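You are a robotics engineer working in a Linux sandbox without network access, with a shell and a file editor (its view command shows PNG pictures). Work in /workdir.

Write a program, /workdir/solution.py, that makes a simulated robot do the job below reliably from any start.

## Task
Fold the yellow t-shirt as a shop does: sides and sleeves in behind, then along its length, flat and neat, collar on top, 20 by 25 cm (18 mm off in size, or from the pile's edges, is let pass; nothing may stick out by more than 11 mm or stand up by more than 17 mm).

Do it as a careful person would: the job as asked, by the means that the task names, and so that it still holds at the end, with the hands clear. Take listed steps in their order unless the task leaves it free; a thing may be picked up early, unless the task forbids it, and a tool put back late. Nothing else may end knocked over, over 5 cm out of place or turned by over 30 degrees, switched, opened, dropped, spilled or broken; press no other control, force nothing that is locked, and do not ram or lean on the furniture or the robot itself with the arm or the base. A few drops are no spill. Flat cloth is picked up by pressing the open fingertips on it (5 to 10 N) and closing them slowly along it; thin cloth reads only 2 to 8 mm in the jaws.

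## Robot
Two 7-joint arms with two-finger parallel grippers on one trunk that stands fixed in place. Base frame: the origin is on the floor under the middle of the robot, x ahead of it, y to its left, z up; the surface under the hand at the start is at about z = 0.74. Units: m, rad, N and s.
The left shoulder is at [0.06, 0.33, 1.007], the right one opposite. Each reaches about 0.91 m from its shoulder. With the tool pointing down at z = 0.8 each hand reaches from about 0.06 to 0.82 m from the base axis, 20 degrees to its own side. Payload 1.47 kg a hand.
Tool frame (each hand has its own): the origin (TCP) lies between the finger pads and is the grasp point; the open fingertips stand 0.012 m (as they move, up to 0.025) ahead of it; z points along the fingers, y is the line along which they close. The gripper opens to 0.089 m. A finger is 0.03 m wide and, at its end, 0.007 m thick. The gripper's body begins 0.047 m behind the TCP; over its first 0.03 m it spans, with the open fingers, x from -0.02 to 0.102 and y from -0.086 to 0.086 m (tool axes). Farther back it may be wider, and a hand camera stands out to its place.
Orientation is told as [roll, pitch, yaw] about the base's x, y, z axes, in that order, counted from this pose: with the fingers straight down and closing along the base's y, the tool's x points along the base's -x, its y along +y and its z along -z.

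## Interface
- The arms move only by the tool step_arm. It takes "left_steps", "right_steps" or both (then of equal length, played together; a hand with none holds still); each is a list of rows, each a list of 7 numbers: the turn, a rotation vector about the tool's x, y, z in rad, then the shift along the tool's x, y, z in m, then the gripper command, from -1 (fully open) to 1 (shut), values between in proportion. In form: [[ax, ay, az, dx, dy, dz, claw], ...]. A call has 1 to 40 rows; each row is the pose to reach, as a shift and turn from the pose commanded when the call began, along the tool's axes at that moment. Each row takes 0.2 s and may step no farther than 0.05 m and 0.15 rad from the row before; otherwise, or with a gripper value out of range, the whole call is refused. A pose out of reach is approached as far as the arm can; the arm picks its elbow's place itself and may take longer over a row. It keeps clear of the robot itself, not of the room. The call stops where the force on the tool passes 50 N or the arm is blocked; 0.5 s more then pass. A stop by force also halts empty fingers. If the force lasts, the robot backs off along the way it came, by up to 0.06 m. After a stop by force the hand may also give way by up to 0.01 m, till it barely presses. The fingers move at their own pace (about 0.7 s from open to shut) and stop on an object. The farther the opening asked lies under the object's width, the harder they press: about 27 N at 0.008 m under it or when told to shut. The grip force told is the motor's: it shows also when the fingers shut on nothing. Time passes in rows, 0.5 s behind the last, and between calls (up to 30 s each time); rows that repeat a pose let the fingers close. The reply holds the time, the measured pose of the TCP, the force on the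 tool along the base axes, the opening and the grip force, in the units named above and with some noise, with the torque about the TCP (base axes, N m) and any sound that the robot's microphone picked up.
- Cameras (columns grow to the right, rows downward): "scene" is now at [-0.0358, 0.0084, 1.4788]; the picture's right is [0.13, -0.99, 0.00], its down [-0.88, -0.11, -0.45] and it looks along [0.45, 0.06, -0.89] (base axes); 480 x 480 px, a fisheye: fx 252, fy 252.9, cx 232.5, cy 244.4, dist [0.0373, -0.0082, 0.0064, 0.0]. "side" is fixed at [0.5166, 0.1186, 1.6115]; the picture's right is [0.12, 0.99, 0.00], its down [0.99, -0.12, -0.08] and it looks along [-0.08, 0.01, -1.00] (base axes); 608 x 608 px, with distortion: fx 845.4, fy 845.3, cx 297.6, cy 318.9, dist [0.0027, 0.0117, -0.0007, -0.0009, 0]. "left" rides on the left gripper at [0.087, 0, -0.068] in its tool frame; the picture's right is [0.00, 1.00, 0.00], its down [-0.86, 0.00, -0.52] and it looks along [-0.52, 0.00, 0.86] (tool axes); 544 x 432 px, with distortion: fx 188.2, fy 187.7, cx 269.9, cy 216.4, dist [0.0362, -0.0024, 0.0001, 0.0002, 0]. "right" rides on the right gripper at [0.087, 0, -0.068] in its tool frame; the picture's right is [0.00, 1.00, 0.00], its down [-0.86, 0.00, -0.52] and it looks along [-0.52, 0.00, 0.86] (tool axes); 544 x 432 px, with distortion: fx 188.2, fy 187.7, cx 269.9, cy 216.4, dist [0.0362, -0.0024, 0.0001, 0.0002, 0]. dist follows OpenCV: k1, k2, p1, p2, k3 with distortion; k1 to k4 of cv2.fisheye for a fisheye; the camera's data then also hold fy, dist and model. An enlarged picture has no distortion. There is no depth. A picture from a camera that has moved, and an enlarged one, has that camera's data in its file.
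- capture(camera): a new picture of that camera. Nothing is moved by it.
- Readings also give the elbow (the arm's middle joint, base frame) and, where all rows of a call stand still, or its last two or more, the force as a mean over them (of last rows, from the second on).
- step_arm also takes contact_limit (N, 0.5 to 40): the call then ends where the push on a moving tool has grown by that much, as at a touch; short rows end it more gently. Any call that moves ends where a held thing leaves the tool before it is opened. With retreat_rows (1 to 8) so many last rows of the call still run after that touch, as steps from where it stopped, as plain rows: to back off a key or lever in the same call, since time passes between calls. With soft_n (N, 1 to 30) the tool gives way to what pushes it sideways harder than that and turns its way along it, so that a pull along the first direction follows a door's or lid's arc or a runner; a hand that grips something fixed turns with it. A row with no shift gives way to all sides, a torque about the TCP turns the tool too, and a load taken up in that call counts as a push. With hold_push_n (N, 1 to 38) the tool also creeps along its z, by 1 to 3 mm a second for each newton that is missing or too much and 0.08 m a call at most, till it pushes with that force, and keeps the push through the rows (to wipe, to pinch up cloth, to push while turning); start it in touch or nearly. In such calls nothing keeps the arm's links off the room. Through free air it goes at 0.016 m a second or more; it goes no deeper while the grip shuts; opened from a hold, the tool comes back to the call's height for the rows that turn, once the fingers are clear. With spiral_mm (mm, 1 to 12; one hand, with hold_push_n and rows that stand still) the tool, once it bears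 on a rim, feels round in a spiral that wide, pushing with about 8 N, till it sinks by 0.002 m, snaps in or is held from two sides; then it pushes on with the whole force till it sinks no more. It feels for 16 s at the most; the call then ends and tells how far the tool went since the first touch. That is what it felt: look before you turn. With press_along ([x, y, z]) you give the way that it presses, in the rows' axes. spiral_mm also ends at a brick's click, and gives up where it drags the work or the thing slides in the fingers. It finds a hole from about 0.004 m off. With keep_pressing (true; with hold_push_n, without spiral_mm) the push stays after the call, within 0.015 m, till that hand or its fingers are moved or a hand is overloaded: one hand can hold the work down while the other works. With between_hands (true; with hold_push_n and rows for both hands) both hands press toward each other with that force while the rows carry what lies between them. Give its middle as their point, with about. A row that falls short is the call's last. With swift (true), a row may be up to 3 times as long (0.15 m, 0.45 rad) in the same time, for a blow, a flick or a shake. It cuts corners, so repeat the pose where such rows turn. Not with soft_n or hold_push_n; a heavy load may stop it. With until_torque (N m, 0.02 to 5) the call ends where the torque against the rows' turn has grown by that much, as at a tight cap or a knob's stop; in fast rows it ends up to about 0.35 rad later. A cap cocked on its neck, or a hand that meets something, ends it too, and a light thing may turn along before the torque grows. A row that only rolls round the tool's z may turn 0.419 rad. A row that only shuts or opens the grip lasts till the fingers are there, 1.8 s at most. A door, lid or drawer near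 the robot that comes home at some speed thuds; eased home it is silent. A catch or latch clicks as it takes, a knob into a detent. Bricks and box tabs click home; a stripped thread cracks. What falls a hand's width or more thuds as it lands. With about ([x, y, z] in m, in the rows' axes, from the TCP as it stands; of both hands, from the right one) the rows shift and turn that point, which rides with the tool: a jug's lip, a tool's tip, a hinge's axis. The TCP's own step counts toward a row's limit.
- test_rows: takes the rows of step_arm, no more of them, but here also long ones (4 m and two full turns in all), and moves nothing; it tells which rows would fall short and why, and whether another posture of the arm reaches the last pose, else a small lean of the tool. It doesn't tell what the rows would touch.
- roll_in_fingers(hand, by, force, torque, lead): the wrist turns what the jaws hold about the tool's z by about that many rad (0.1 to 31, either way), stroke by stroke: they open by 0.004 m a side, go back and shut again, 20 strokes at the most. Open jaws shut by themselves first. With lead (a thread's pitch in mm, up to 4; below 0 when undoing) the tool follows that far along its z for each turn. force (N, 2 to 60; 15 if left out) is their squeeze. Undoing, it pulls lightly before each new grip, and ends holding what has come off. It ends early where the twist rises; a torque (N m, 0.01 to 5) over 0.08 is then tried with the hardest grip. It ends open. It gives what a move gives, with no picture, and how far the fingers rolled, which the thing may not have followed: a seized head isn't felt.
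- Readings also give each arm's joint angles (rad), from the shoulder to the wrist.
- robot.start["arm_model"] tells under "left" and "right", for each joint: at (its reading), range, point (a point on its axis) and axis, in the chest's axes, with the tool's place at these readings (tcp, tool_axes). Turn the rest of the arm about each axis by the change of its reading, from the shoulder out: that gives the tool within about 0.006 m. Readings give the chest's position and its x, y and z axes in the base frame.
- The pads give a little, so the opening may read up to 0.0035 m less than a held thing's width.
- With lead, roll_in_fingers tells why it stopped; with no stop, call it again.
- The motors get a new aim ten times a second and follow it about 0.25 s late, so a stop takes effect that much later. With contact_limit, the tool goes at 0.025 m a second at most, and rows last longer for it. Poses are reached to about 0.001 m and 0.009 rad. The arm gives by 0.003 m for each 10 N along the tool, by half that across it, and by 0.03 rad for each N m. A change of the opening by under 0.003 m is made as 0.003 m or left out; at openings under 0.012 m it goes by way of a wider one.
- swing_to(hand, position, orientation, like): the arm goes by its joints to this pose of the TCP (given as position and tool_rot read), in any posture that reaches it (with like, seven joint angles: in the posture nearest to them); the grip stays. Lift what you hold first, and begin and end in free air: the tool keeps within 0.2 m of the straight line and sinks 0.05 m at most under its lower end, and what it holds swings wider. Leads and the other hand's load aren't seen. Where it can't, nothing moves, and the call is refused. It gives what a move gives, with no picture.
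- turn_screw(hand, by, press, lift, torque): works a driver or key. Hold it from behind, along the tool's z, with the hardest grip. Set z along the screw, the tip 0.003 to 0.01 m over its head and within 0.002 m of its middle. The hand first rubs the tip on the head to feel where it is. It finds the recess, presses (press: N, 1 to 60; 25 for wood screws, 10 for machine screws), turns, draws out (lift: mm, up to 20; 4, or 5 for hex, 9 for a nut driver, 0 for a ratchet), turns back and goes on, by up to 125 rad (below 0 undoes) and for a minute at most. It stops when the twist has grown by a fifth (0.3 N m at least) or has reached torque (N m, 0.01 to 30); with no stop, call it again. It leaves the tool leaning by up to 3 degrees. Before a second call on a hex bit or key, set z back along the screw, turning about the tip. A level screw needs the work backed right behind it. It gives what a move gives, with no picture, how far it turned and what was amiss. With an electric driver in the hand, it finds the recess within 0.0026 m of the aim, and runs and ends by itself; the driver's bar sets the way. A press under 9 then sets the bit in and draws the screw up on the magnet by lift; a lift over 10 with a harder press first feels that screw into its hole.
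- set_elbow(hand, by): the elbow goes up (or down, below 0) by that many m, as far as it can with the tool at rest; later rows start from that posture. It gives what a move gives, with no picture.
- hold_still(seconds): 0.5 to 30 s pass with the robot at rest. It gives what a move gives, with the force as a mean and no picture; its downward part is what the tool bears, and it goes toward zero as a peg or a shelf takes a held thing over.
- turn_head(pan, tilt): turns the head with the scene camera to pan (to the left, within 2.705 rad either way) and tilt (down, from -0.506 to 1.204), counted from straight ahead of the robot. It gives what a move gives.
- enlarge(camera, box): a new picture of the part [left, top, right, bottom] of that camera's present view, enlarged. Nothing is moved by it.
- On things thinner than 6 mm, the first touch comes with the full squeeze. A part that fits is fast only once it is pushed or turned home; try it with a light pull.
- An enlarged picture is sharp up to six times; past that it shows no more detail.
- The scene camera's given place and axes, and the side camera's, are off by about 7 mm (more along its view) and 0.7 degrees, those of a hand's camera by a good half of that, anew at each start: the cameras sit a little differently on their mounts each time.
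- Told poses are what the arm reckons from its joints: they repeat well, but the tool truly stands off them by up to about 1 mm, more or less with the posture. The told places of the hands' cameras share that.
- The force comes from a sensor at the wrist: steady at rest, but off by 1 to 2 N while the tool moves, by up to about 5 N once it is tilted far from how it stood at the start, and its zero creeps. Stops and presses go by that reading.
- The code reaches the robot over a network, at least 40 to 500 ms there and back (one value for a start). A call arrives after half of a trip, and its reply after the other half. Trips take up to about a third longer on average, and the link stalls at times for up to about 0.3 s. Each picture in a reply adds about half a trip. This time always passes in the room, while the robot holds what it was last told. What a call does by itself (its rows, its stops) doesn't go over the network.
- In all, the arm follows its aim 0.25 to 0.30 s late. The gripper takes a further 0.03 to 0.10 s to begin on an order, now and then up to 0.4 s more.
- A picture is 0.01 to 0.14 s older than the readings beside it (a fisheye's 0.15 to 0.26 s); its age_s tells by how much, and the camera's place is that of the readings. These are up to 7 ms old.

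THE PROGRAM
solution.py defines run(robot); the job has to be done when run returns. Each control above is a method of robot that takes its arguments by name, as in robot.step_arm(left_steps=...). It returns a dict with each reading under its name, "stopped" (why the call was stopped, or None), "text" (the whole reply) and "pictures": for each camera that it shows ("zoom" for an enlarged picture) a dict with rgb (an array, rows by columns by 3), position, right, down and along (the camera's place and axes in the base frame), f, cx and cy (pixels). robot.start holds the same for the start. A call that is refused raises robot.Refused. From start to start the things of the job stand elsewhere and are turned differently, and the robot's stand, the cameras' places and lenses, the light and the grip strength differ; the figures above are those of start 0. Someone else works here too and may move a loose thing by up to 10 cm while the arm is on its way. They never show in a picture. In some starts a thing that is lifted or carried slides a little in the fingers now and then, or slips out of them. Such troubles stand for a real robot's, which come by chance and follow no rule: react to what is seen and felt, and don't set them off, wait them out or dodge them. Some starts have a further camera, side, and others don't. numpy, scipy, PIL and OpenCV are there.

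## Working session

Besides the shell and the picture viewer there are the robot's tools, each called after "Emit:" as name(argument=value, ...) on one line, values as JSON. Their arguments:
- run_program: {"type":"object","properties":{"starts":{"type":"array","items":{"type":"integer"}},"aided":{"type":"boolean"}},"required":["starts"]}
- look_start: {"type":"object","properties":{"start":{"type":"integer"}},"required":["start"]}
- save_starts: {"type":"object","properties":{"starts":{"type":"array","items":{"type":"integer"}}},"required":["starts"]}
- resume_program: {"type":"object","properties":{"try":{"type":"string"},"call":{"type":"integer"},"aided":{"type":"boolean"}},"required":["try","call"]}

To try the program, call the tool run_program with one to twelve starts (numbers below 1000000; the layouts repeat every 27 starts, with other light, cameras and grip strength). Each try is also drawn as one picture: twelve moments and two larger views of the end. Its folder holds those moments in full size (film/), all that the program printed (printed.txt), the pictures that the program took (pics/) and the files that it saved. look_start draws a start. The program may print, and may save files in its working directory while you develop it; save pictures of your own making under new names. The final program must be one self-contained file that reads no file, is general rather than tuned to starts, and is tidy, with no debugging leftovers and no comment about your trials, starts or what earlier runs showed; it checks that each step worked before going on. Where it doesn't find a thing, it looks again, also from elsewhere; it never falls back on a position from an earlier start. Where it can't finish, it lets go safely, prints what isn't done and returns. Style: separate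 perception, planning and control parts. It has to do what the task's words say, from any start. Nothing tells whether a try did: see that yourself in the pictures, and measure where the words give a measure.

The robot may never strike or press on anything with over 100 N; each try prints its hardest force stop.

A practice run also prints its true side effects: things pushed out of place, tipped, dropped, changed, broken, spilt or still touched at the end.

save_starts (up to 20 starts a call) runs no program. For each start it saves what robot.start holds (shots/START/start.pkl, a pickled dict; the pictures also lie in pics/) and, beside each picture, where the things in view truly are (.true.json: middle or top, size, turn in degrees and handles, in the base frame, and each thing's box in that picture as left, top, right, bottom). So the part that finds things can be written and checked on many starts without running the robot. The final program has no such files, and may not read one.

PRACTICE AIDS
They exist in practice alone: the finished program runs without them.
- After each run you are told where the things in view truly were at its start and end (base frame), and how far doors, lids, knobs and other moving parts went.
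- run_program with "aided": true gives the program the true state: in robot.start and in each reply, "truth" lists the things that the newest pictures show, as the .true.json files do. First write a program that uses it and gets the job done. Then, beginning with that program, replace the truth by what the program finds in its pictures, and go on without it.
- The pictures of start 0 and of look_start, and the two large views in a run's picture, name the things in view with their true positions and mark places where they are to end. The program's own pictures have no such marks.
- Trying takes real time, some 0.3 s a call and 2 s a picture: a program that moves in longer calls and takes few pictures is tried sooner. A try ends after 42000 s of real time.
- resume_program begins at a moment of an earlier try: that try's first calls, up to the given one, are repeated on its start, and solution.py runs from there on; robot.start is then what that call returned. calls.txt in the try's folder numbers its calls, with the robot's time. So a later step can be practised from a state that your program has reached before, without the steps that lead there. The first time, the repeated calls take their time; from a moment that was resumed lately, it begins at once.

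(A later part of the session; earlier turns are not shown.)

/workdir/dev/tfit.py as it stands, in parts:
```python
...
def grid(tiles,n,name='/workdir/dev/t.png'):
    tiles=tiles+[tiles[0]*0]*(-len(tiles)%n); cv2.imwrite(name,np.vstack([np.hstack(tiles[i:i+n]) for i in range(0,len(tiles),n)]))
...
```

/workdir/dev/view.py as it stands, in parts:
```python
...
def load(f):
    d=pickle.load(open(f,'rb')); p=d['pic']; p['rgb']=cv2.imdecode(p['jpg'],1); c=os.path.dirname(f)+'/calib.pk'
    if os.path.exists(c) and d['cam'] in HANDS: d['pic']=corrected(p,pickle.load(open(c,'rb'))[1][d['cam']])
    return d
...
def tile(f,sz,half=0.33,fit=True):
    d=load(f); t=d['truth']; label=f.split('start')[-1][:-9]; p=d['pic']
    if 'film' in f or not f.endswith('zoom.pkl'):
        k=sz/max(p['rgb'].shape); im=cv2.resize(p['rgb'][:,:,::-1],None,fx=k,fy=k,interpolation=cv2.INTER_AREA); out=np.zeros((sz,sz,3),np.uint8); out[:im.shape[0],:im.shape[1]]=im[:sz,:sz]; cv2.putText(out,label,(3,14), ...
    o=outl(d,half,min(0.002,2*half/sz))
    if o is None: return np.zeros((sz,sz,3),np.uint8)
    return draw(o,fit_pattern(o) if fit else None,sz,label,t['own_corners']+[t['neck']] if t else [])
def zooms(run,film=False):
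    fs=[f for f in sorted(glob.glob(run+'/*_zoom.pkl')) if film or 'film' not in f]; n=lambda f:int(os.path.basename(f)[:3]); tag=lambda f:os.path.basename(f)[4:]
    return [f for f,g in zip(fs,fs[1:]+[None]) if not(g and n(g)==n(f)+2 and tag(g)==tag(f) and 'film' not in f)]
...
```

Emit:
run_program(starts=[12,13,14,15,16,17,18,19,20,21,22,23], aided=true)

```text
start 12: the program ran to its end; ended at 267 s after 143 calls; force stops 0; side effects: school tee is still touched; picture: runs/006_start12/film.png
truly, at the start (base frame, m): yellow t-shirt middle [0.655, 0.139, 0.766], its own corners (two of the hem, then the upper outer ends) [[0.613, 0.095, 0.746], [0.619, 0.149, 0.742], [0.677, 0.112, 0.741], [0.594, 0.272, 0.747]], the middle of its top edge [0.676, 0.19, 0.742], 20% lying open
truly, at the end (base frame, m): yellow t-shirt middle [0.482, -0.122, 0.713], its own corners (two of the hem, then the upper outer ends) [[0.748, -0.061, 0.742], [0.51, 0.157, 0.745], [0.399, -0.046, 0.516], [0.508, -0.316, 0.741]], the middle of its top edge [0.389, -0.228, 0.711], 65% lying open
open_out@43 let_go@129 open_out@148 shoulders@232 first@266 LIMIT end 266.4

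start 13: the program ran to its end; ended at 267 s after 148 calls; force stops 0; side effects: school tee is still touched; picture: runs/006_start13/film.png
truly, at the start (base frame, m): yellow t-shirt middle [0.577, 0.06, 0.766], its own corners (two of the hem, then the upper outer ends) [[0.518, 0.049, 0.746], [0.554, 0.09, 0.742], [0.58, 0.025, 0.741], [0.606, 0.203, 0.747]], the middle of its top edge [0.624, 0.089, 0.742], 20% lying open
truly, at the end (base frame, m): yellow t-shirt middle [0.476, -0.025, 0.747], its own corners (two of the hem, then the upper outer ends) [[0.392, 0.257, 0.756], [0.553, 0.053, 0.744], [0.405, -0.267, 0.748], [0.7, 0.063, 0.749]], the middle of its top edge [0.579, -0.181, 0.742], 64% lying open
open_out@44 shoulders@102 first@136 flip@164 first@195 open_out@216 LIMIT end 265.8

start 14: the program ran to its end; ended at 267 s after 128 calls; force stops 0; side effects: none; picture: runs/006_start14/film.png
truly, at the start (base frame, m): yellow t-shirt middle [0.593, 0.19, 0.766], its own corners (two of the hem, then the upper outer ends) [[0.539, 0.165, 0.746], [0.563, 0.213, 0.742], [0.604, 0.157, 0.741], [0.586, 0.336, 0.747]], the middle of its top edge [0.632, 0.23, 0.742], 20% lying open
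truly, at the end (base frame, m): yellow t-shirt middle [0.461, 0.019, 0.751], its own corners (two of the hem, then the upper outer ends) [[0.351, -0.209, 0.742], [0.488, -0.178, 0.742], [0.583, 0.131, 0.741], [0.54, 0.079, 0.771]], the middle of its top edge [0.371, 0.232, 0.743], 54% lying open
open_out@52 first@189 flip@222 let_go@251 LIMIT end 266.0

start 15: the program ran to its end; ended at 268 s after 151 calls; force stops 0; side effects: none; picture: runs/006_start15/film.png
truly, at the start (base frame, m): yellow t-shirt middle [0.575, -0.024, 0.766], its own corners (two of the hem, then the upper outer ends) [[0.517, -0.039, 0.746], [0.549, 0.004, 0.742], [0.58, -0.058, 0.741], [0.593, 0.121, 0.747]], the middle of its top edge [0.62, 0.009, 0.742], 20% lying open
truly, at the end (base frame, m): yellow t-shirt middle [0.52, -0.002, 0.748], its own corners (two of the hem, then the upper outer ends) [[0.513, 0.103, 0.744], [0.489, 0.215, 0.745], [0.75, 0.088, 0.75], [0.36, -0.222, 0.747]], the middle of its top edge [0.621, -0.14, 0.745], 69% lying open
open_out@42 flip@134 first@164 first@191 open_out@209 LIMIT end 266.8

start 16: the program ran to its end; ended at 270 s after 134 calls; force stops 0; side effects: school tee is still touched; picture: runs/006_start16/film.png
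truly, at the start (base frame, m): yellow t-shirt middle [0.568, 0.126, 0.766], its own corners (two of the hem, then the upper outer ends) [[0.521, 0.091, 0.746], [0.535, 0.143, 0.742], [0.586, 0.096, 0.741], [0.532, 0.268, 0.747]], the middle of its top edge [0.598, 0.173, 0.742], 20% lying open
truly, at the end (base frame, m): yellow t-shirt middle [0.509, -0.11, 0.748], its own corners (two of the hem, then the upper outer ends) [[0.539, 0.169, 0.743], [0.693, -0.03, 0.742], [0.516, -0.229, 0.741], [0.311, -0.005, 0.75]], the middle of its top edge [0.431, -0.27, 0.756], 72% lying open
open_out@48 open_out@166 shoulders@235 let_go@262 LIMIT end 268.5

start 17: the program ran to its end; ended at 267 s after 166 calls; force stops 0; side effects: school tee is still touched; picture: runs/006_start17/film.png
truly, at the start (base frame, m): yellow t-shirt middle [0.566, -0.004, 0.766], its own corners (two of the hem, then the upper outer ends) [[0.507, -0.011, 0.746], [0.545, 0.027, 0.742], [0.566, -0.039, 0.741], [0.606, 0.137, 0.747]], the middle of its top edge [0.615, 0.022, 0.742], 21% lying open
truly, at the end (base frame, m): yellow t-shirt middle [0.492, -0.027, 0.75], its own corners (two of the hem, then the upper outer ends) [[0.57, 0.223, 0.744], [0.402, 0.202, 0.759], [0.506, -0.169, 0.767], [0.633, -0.104, 0.741]], the middle of its top edge [0.452, -0.232, 0.742], 57% lying open
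open_out@38 first@118 flip@144 first@171 flip@198 first@225 flip@255 LIMIT end 266.9

start 18: the program ran to its end; ended at 271 s after 140 calls; force stops 0; side effects: school tee is still touched; picture: runs/006_start18/film.png
truly, at the start (base frame, m): yellow t-shirt middle [0.464, -0.08, 0.766], its own corners (two of the hem, then the upper outer ends) [[0.409, -0.101, 0.746], [0.437, -0.055, 0.742], [0.473, -0.114, 0.741], [0.469, 0.066, 0.747]], the middle of its top edge [0.506, -0.043, 0.742], 21% lying open
truly, at the end (base frame, m): yellow t-shirt middle [0.72, 0.138, 1.041], its own corners (two of the hem, then the upper outer ends) [[0.698, 0.255, 0.784], [0.79, -0.016, 0.819], [0.789, -0.009, 1.212], [0.685, 0.313, 1.117]], the middle of its top edge [0.677, 0.137, 1.196], 16% lying open
open_out@46 open_out@136 shoulders@199 flip@235 let_go@237 shoulders@255 LIMIT end 270.1

start 19: the program ran to its end; ended at 268 s after 136 calls; force stops 0; side effects: none; picture: runs/006_start19/film.png
truly, at the start (base frame, m): yellow t-shirt middle [0.579, -0.029, 0.766], its own corners (two of the hem, then the upper outer ends) [[0.526, -0.055, 0.746], [0.549, -0.007, 0.742], [0.591, -0.061, 0.741], [0.569, 0.117, 0.747]], the middle of its top edge [0.617, 0.012, 0.742], 20% lying open
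truly, at the end (base frame, m): yellow t-shirt middle [0.542, 0.127, 0.748], its own corners (two of the hem, then the upper outer ends) [[0.633, -0.129, 0.742], [0.46, -0.093, 0.761], [0.548, 0.281, 0.755], [0.705, 0.218, 0.741]], the middle of its top edge [0.547, 0.321, 0.742], 66% lying open
open_out@49 first@179 flip@211 first@244 LIMIT end 267.3

start 20: the program ran to its end; ended at 267 s after 138 calls; force stops 0; side effects: school tee is still touched; picture: runs/006_start20/film.png
truly, at the start (base frame, m): yellow t-shirt middle [0.529, 0.04, 0.766], its own corners (two of the hem, then the upper outer ends) [[0.469, 0.038, 0.746], [0.51, 0.072, 0.742], [0.526, 0.005, 0.741], [0.579, 0.177, 0.747]], the middle of its top edge [0.58, 0.062, 0.742], 20% lying open
truly, at the end (base frame, m): yellow t-shirt middle [0.85, 0.029, 1.101], its own corners (two of the hem, then the upper outer ends) [[0.815, -0.085, 0.892], [0.83, -0.269, 1.159], [0.826, -0.077, 1.148], [0.917, 0.246, 1.018]], the middle of its top edge [0.837, 0.192, 1.147], 23% lying open
open_out@46 first@140 flip@171 flip@202 open_out@225 LIMIT end 266.0

start 21: the program ran to its end; ended at 192 s after 117 calls; force stops 0; side effects: none; picture: runs/006_start21/film.png
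truly, at the start (base frame, m): yellow t-shirt middle [0.509, 0.091, 0.766], its own corners (two of the hem, then the upper outer ends) [[0.451, 0.078, 0.746], [0.485, 0.12, 0.742], [0.514, 0.057, 0.741], [0.532, 0.236, 0.747]], the middle of its top edge [0.555, 0.123, 0.742], 20% lying open
truly, at the end (base frame, m): yellow t-shirt middle [0.503, 0.008, 0.756], its own corners (two of the hem, then the upper outer ends) [[0.558, -0.117, 0.76], [0.467, -0.096, 0.746], [0.544, 0.023, 0.747], [0.498, 0.035, 0.756]], the middle of its top edge [0.496, -0.123, 0.755], 28% lying open
open_out@38 shoulders@95 first@128 second_side@147 length@166 end 191.8 folded to 0.212 by 0.249 m, stick-out 0.015

start 22: the program ran to its end; ended at 268 s after 150 calls; force stops 0; side effects: school tee is still touched; picture: runs/006_start22/film.png
truly, at the start (base frame, m): yellow t-shirt middle [0.549, 0.141, 0.766], its own corners (two of the hem, then the upper outer ends) [[0.498, 0.11, 0.746], [0.517, 0.16, 0.742], [0.564, 0.109, 0.741], [0.526, 0.285, 0.747]], the middle of its top edge [0.583, 0.185, 0.742], 20% lying open
truly, at the end (base frame, m): yellow t-shirt middle [0.494, -0.073, 0.748], its own corners (two of the hem, then the upper outer ends) [[0.715, -0.175, 0.742], [0.67, 0.142, 0.745], [0.399, 0.09, 0.741], [0.46, -0.345, 0.76]], the middle of its top edge [0.329, -0.089, 0.754], 81% lying open
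open_out@41 shoulders@124 flip@159 open_out@182 shoulders@244 LIMIT end 267.2

start 23: the program ran to its end; ended at 220 s after 129 calls; force stops 0; side effects: none; picture: runs/006_start23/film.png
truly, at the start (base frame, m): yellow t-shirt middle [0.491, -0.022, 0.766], its own corners (two of the hem, then the upper outer ends) [[0.443, -0.056, 0.746], [0.458, -0.005, 0.742], [0.508, -0.052, 0.741], [0.458, 0.12, 0.747]], the middle of its top edge [0.522, 0.024, 0.742], 20% lying open
truly, at the end (base frame, m): yellow t-shirt middle [0.508, 0.004, 0.758], its own corners (two of the hem, then the upper outer ends) [[0.572, -0.1, 0.752], [0.469, -0.112, 0.75], [0.517, 0.043, 0.76], [0.539, 0.065, 0.746]], the middle of its top edge [0.487, -0.142, 0.754], 27% lying open
open_out@41 first@154 second_side@174 length@194 end 219.6 folded to 0.198 by 0.245 m, stick-out 0.007
```

```bash
cd /workdir/dev
grep -H "^Setback" ../runs/006_start*/log.txt | cut -c9-140; python - <<'EOF'
from view import *
T=[]
for k in (21,23):
    zs=zooms(f'/workdir/runs/006_start{k}'); T+=[tile(f,460,0.28,False) for f in zs[-3:-1]]+[tile(zs[-1],460,0.17,False),tile(zooms(f'/workdir/runs/006_start{k}',True)[-1],460)]
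    print([load(f)['truth']['top_z'] for f in zs[-3:]],load(zs[-1])['truth'])
grid(T,4)
EOF
```

```text
006_start12/log.txt:Setback: the left hand holds no cloth
006_start14/log.txt:Setback: the shirt has been moved
006_start16/log.txt:Setback: the shirt did not spread out
006_start18/log.txt:Setback: an arm fell short of its pose
[0.774, 0.78, 0.794] {'name': 'yellow t-shirt', 'centre': [0.503, 0.008, 0.756], 'corners': [[0.409, 0.113, 0.749], [0.386, -0.107, 0.752], [0.589, -0.132, 0.742], [0.615, 0.093, 0.759]], 'top_z': 0.794, 'own_corners': [[0.558, -0.117, 0.76], [0.467, -0.096, 0.746], [0.544, 0.023, 0.747], [0.498, 0.035, 0.756]], 'lies_open': 0.28, 'neck': [0.496, -0.123, 0.755]}
[0.77, 0.782, 0.8] {'name': 'yellow t-shirt', 'centre': [0.508, 0.004, 0.758], 'corners': [[0.419, 0.106, 0.76], [0.401, -0.12, 0.752], [0.605, -0.133, 0.743], [0.604, 0.084, 0.763]], 'top_z': 0.8, 'own_corners': [[0.572, -0.1, 0.752], [0.469, -0.112, 0.75], [0.517, 0.043, 0.76], [0.539, 0.065, 0.746]], 'lies_open': 0.27, 'neck': [0.487, -0.142, 0.754]}
```

View /workdir/dev/t.png

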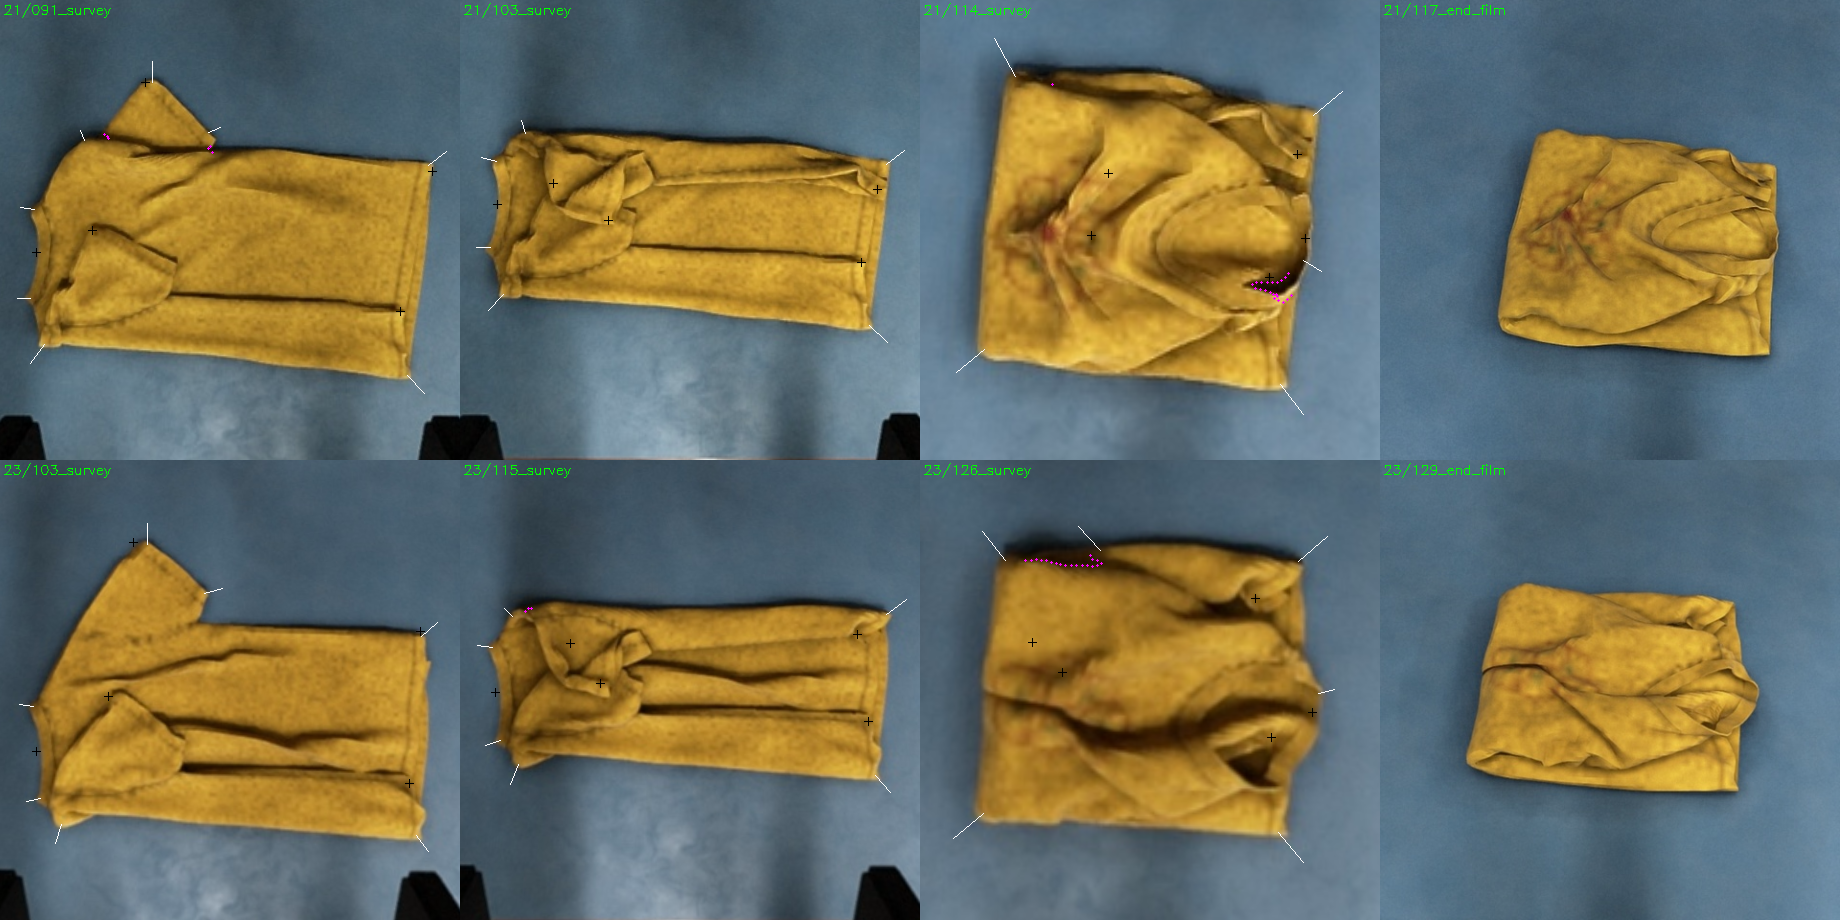

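```bash
cd /workdir/dev; cat > seq.py <<'EOF'
from view import *
sz=int(sys.argv[1]); n=int(sys.argv[2]); T=[]
for k in sys.argv[4].split(','):
    row=[tile(f,sz,0.36) for f in zooms(f'/workdir/runs/{sys.argv[3]}_start{k}')[1:]]; T+=row+[row[0]*0]*(-len(row)%n)
grid(T,n)
EOF
python seq.py 215 9 006 12,13,14,15,16,17
```

```text
(no output)
```

View /workdir/dev/t.png

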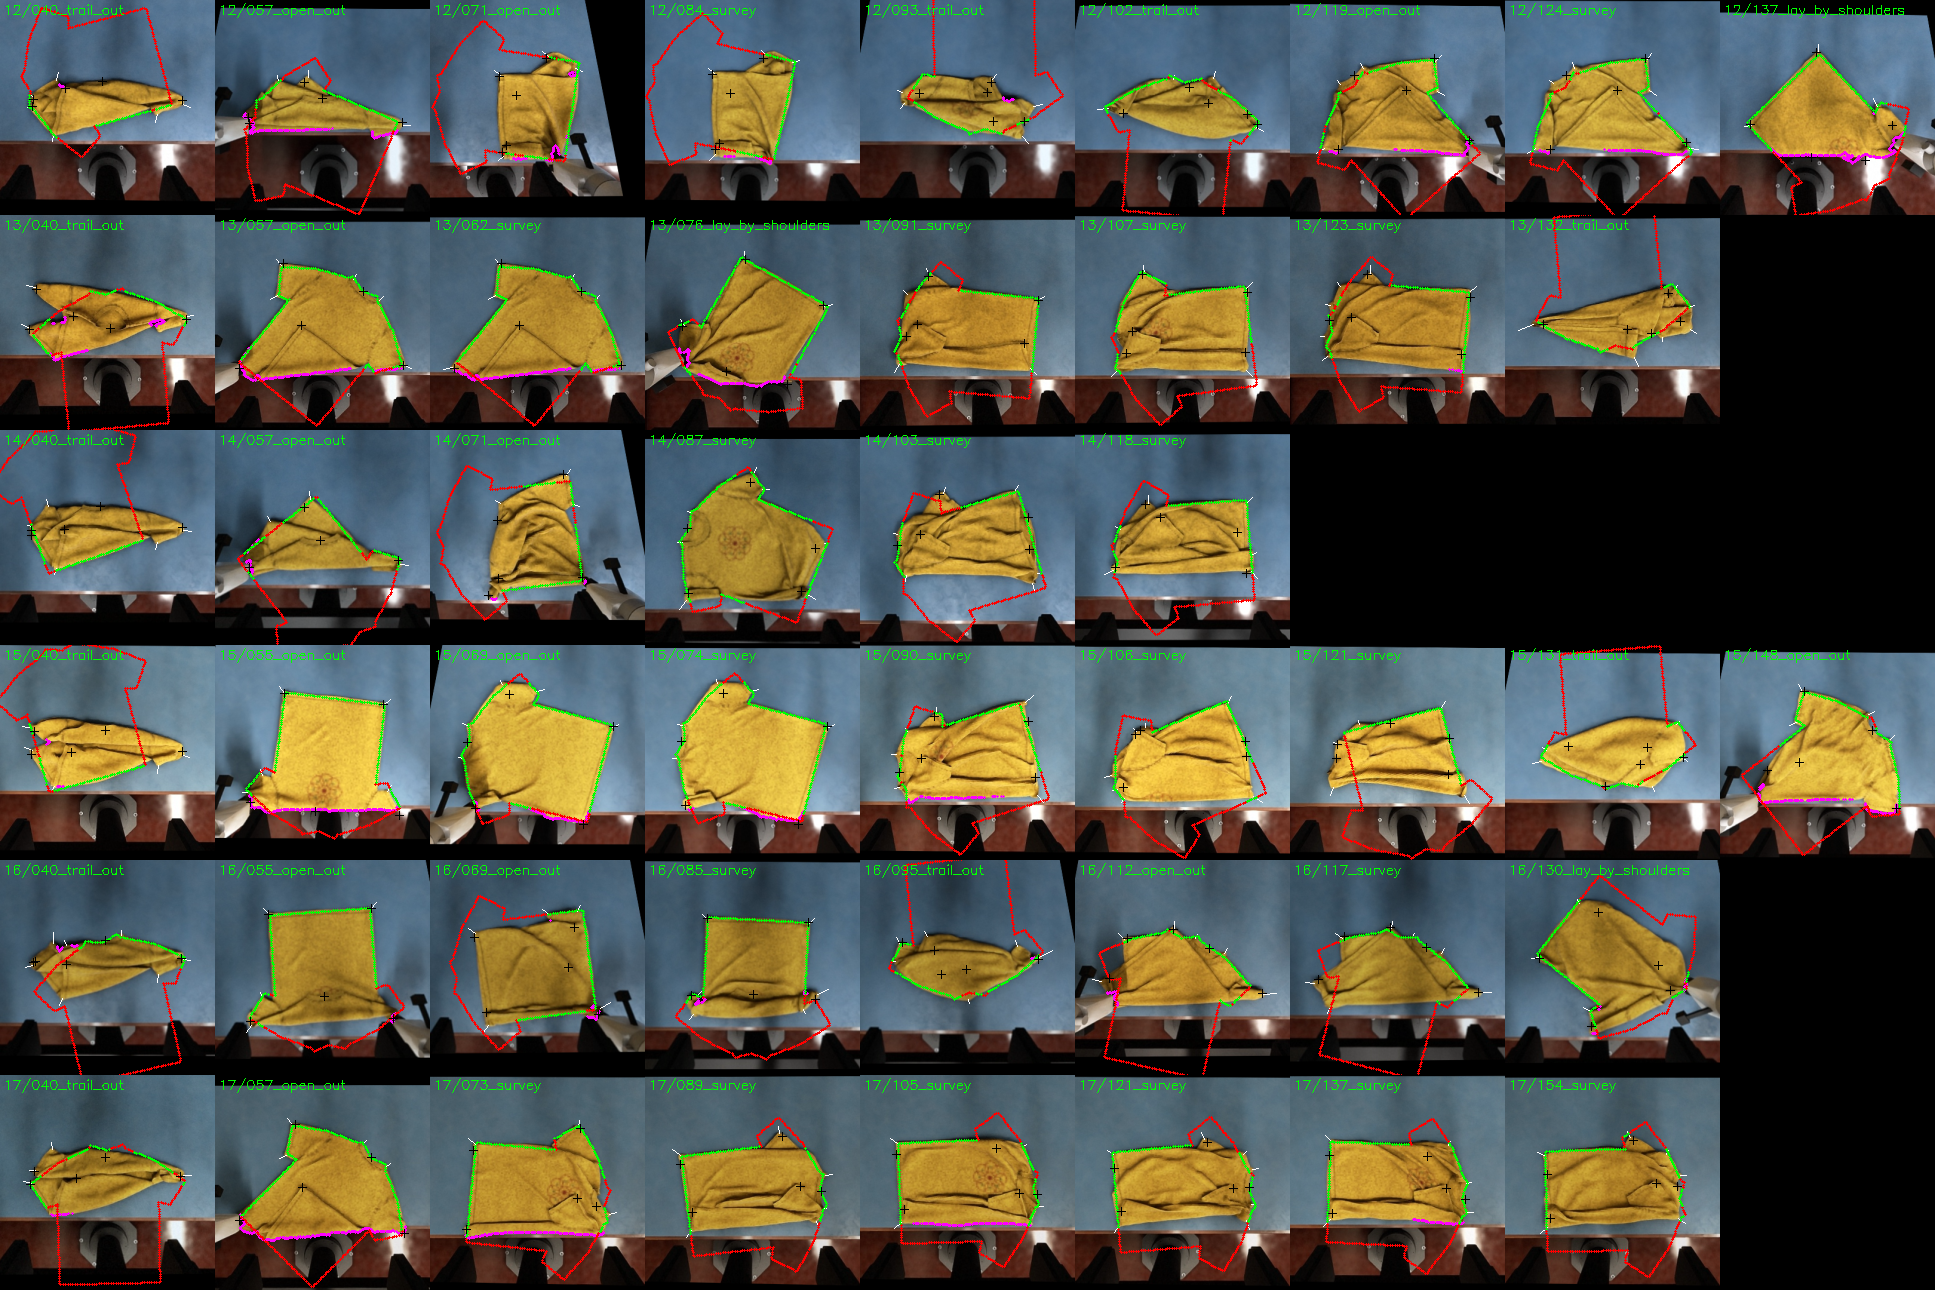

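```bash
cd /workdir/dev; python seq.py 215 9 006 18,19,20,21,22,23
```

```text
(no output)
```

View /workdir/dev/t.png

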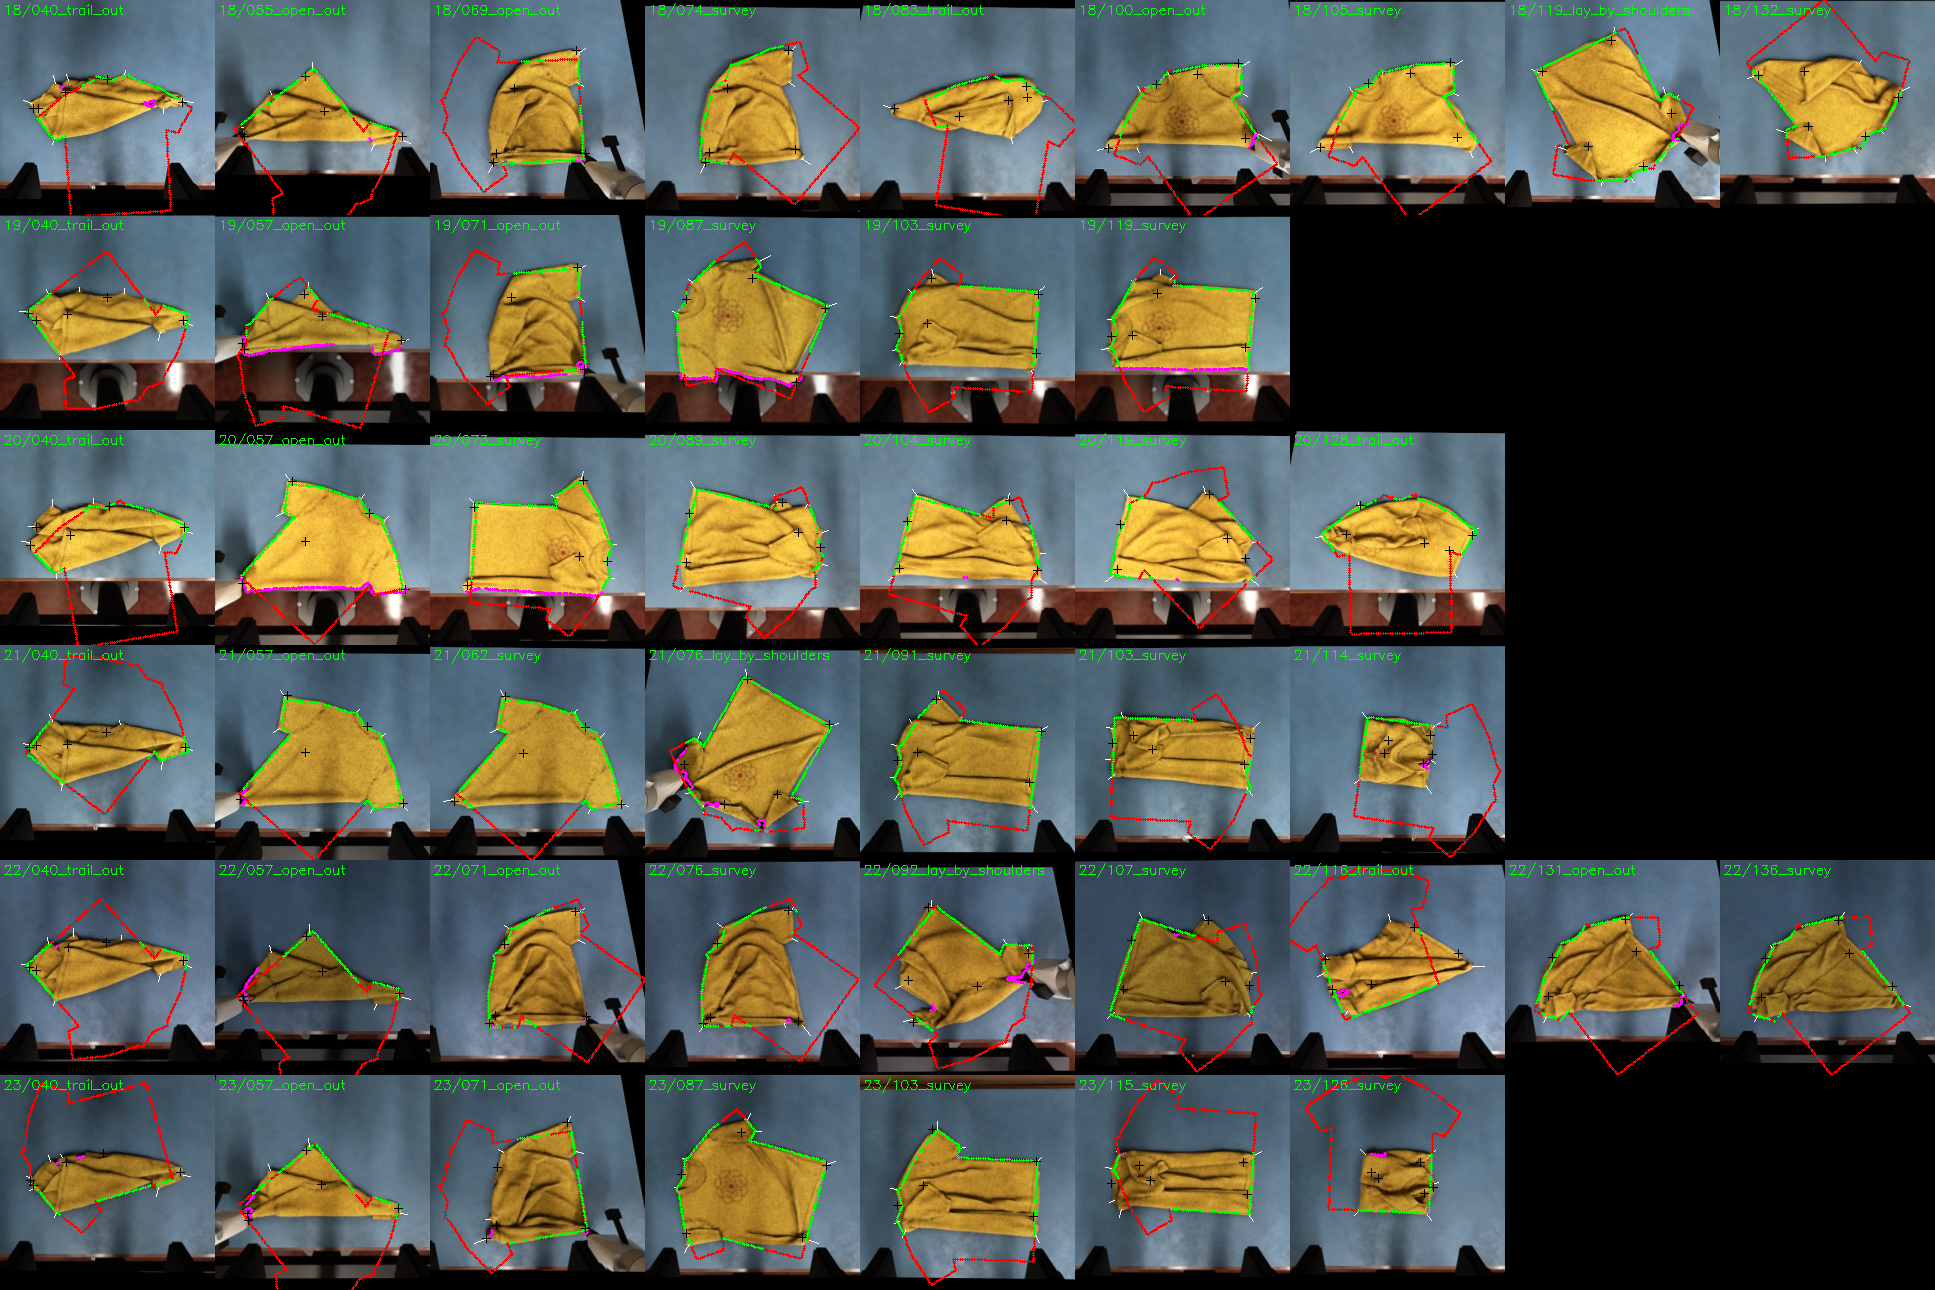

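```bash
cd /workdir/dev; cat > widths.py <<'EOF'
import re,sys,glob
for f in sorted(glob.glob(f'/workdir/runs/{sys.argv[1]}_start*/log.txt'),key=lambda f:int(f.split('start')[1].split('/')[0])):
    L=[l for l in open(f) if 'TEXT' not in l]; out=[]; ctx=''
    for i,l in enumerate(L):
        if re.match(r'(open_out|lay_by_sh|fold_|survey|trail)',l): ctx=l.split()[0].replace('lay_by_','').replace('fold_','')[:5]
        if l.startswith('take'):
            S=[x for x in L[i+1:i+9] if 'step_arm' in x][:4]
            if len(S)<3: continue
            g=lambda s:{m[0]:(float(m[1]),float(m[2])) for m in re.findall(r'\|(\w) \[.*?\] F\[.*?, .*?, (.*?)\] o(\S+)',s)}
            p,c,a=g(S[1]),g(S[2]),g(S[3]) if len(S)>3 else {}
            out.append(ctx+S[2].split(']')[0].strip(' [')+':'+','.join(f"{h}{p.get(h,(0,))[0]:.0f}N {c[h][1]*1e3:.1f}/{a.get(h,(0,0))[1]*1e3:.1f}" for h in c))
    print(f.split('start')[1][:2],' | '.join(out))
EOF
python widths.py 006; grep -B6 "^Setback" ../runs/006_start18/log.txt | cut -c1-330
```

```text
12 open_35:l6N 2.4/2.4 | trail45:l9N 4.8/4.3,r6N 2.9/2.4 | trail61:r8N 5.3/4.8 | trail75:l6N 0.0/40.0 | open_88:r6N 4.0/4.0 | trail97:r8N 5.3/4.8 | trail107:l8N 4.3/4.3,r8N 2.4/2.4 | shoul129:l9N 2.9/2.9,r7N 3.6/3.2 | shoul141:l5N 2.4/0.0
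13 open_35:l5N 2.4/2.4 | trail45:l6N 4.5/4.5,r7N 4.5/4.5 | shoul67:l4N 3.9/3.9,r4N 3.3/2.4 | shoul80:r6N 4.8/3.9 | surve96:l6N 5.1/3.3,r3N 3.3/2.7 | surve112:l4N 3.9/3.9,r7N 4.8/2.4 | open_127:r3N 3.3/2.7 | trail137:l6N 3.3/2.7,r7N 5.7/3.6
14 open_35:l5N 2.4/2.4 | trail45:l8N 4.8/3.2,r6N 2.8/2.8 | trail61:r5N 3.6/3.6 | trail75:l3N 3.6/3.2 | surve92:l2N 4.8/4.4,r8N 2.4/2.4 | surve108:l4N 4.4/4.0,r4N 4.4/4.0 | surve122:l-0N 88.8/0.0,r0N 88.8/0.0
15 open_35:l7N 2.3/2.3 | trail45:l5N 4.0/2.7,r6N 4.4/4.4 | trail59:r5N 4.0/4.0 | surve79:l3N 2.3/2.3,r4N 4.4/2.1 | surve95:l7N 3.2/3.2,r6N 2.3/2.3 | surve111:l8N 4.4/2.1,r4N 2.1/2.1 | open_125:r6N 4.4/4.4 | trail136:l6N 4.4/4.4,r8N 5.3/4.8
16 open_35:l8N 2.7/2.7 | trail45:l10N 4.8/3.9,r6N 3.9/2.7 | trail59:l6N 2.7/2.7 | trail73:l10N 4.5/3.9 | open_89:l9N 7.2/6.3 | trail100:l8N 5.7/3.3,r10N 4.5/3.9 | shoul122:l8N 2.4/2.4,r6N 4.8/1.5
17 open_35:l6N 2.3/2.3 | trail45:l7N 3.6/3.6,r7N 4.8/2.9 | trail61:r6N 3.6/3.6 | surve78:l4N 4.8/4.8,r6N 2.3/2.3 | surve94:l5N 4.0/3.6,r5N 5.2/4.8 | surve110:l5N 3.6/3.6,r8N 3.2/3.2 | surve126:l6N 4.8/2.9,r5N 4.8/4.8 | surve142:l7N 4.8/4.0,r8N 3.6/3.6 | surve159:l4N 2.3/2.3,r6N 4.8/4.4
18 open_35:l5N 2.4/2.4 | trail45:l9N 4.4/4.0,r5N 4.8/4.4 | trail59:r7N 3.6/2.4 | open_78:r2N 2.7/2.7 | trail88:l6N 5.2/4.0,r9N 4.4/4.0 | shoul110:l9N 4.8/4.0,r6N 4.4/2.7 | shoul123:l6N 4.0/2.7 | shoul137:l4N 4.4/2.4,r8N 4.0/3.6
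19 open_35:l4N 2.4/2.4 | trail45:l7N 4.9/4.6,r7N 3.2/2.8 | trail61:r7N 2.4/2.4 | trail75:l5N 3.8/3.8 | surve92:l5N 5.3/4.6,r7N 4.6/3.8 | surve108:l3N 4.6/4.6,r5N 4.6/2.4 | surve124:l5N 2.8/2.8,r2N 4.6/2.4
20 open_35:l6N 2.7/2.7 | trail45:l5N 4.9/3.2,r6N 4.1/4.1 | trail61:r4N 4.3/2.7 | surve78:l5N 2.4/2.4,r6N 3.2/3.2 | surve94:l3N 3.5/2.4,r7N 4.3/4.1 | surve109:l4N 2.7/2.7,r10N 3.2/3.2 | open_123:r15N 4.9/4.1 | trail133:l8N 3.5/3.2,r9N 2.4/2.4
21 open_35:l8N 2.4/2.4 | trail45:l10N 2.7/2.7,r7N 3.6/3.6 | shoul67:l3N 3.6/3.6,r5N 4.1/3.6 | shoul80:r4N 3.6/3.6 | secon96:l6N 2.7/2.7,r4N 2.4/2.4 | lengt107:l6N 2.4/2.4
22 open_35:l7N 2.9/2.3 | trail45:l9N 4.8/4.4,r7N 4.0/4.0 | trail61:r7N 3.2/2.9 | shoul81:l12N 7.2/6.4,r2N 4.8/3.2 | shoul96:l5N 2.3/2.3 | open_111:l12N 3.6/3.6 | trail121:l10N 3.6/3.6,r6N 4.0/2.3 | shoul141:l11N 4.0/2.9,r6N 3.6/3.6
23 open_35:l6N 2.4/2.4 | trail45:l8N 4.8/4.8,r6N 3.2/2.8 | trail61:r6N 3.2/2.0 | trail75:l4N 3.2/2.8 | surve92:l2N 5.2/4.8,r6N 4.4/4.0 | secon108:l3N 4.8/4.4,r5N 2.4/2.4 | lengt119:l7N 2.8/2.8
  [122] step_arm t232.8 w5468 |l [0.742, -0.038, 0.769] F[-0.6, 0.2, 6.5] o0.0452 q[3.1, -1.5, -2.0, 1.0, -1.0, 0.9, -0.4] 
  [123] step_arm t234.9 w5539 |l [0.722, -0.046, 0.771] F[1.0, 1.0, 6.0] o0.0040 q[3.0, -1.4, -2.0, 1.1, -1.0, 0.8, -0.3] 
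lay_by_side t 234.9 [[0.646, 0.143, 0.742], [0.746, -0.089, 0.745], [0.501, -0.289, 0.741], [0.391, -0.012, 0.762]] [0.326, -0.196, 0.75] top 0.784 open 0.81
hang_and_lay t 234.9 [[0.646, 0.143, 0.742], [0.746, -0.089, 0.745], [0.501, -0.289, 0.741], [0.391, -0.012, 0.762]] [0.326, -0.196, 0.75] top 0.784 open 0.81
  [124] step_arm t237.3 w5623 |l [0.719, -0.051, 0.834] F[-0.6, 0.5, 0.0] o0.0027 q[3.1, -1.5, -1.6, 1.0, -1.6, 1.2, -0.2] |r [0.433, -0.31, 0.866] F[0.0, 0.3, -0.7] o0.0027 q[-0.1, -0.2, 0.2, 2.5, 0.0, 0.8, 0.8] 
     TEXT ['left hand out of reach, approached as far as the arm can: row 3 (row 3: joint 1 at its end (1 is at the shoulder); short by 0.031 m and 0.105 rad)']
Setback: an arm fell short of its pose
```

```bash
cd /workdir/dev; python view.py 470 4 006 12,14,15,17,19,20,21,23 '040_trail' 0.3 nofit; python - <<'EOF'
import re,glob,numpy as np
for f in sorted(glob.glob('/workdir/runs/006_start*/log.txt')):
    tag='';out=[];bad={'l':0,'r':0}
    for l in open(f):
        if l[0].isalpha(): tag=l.split()[0]
        for h,p,q in re.findall(r'\|(\w) (\[.*?\]) F.*?q(\[.*?\])',l):
            q=eval(q); b=abs(q[0])>1.6
            if b and not bad[h]: out.append(f"{h}{l.split(']')[0].strip(' [')}:{tag[:6]}:{q[0]}")
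            bad[h]=b
    print(f.split('start')[1][:2],*out)
EOF
python -c "
import pickle;s=pickle.load(open('/workdir/shots/0/start.pkl','rb'));print(s['arm_model']['left']['range'])"
```

```text
12
13
14
15
16
17 l117:hang_a:1.7 l122:take:2.6 l138:take:2.4 r138:take:-2.1 r155:take:-2.2
18 l106:take:1.7
19
20
21
22
23
[[-3.05433, 3.05433], [-2.02458, 2.05949], [-3.05433, 3.05433], [-0.05236, 3.15905], [-3.05433, 3.05433], [-1.65806, 3.10669], [-3.05433, 3.05433]]
```

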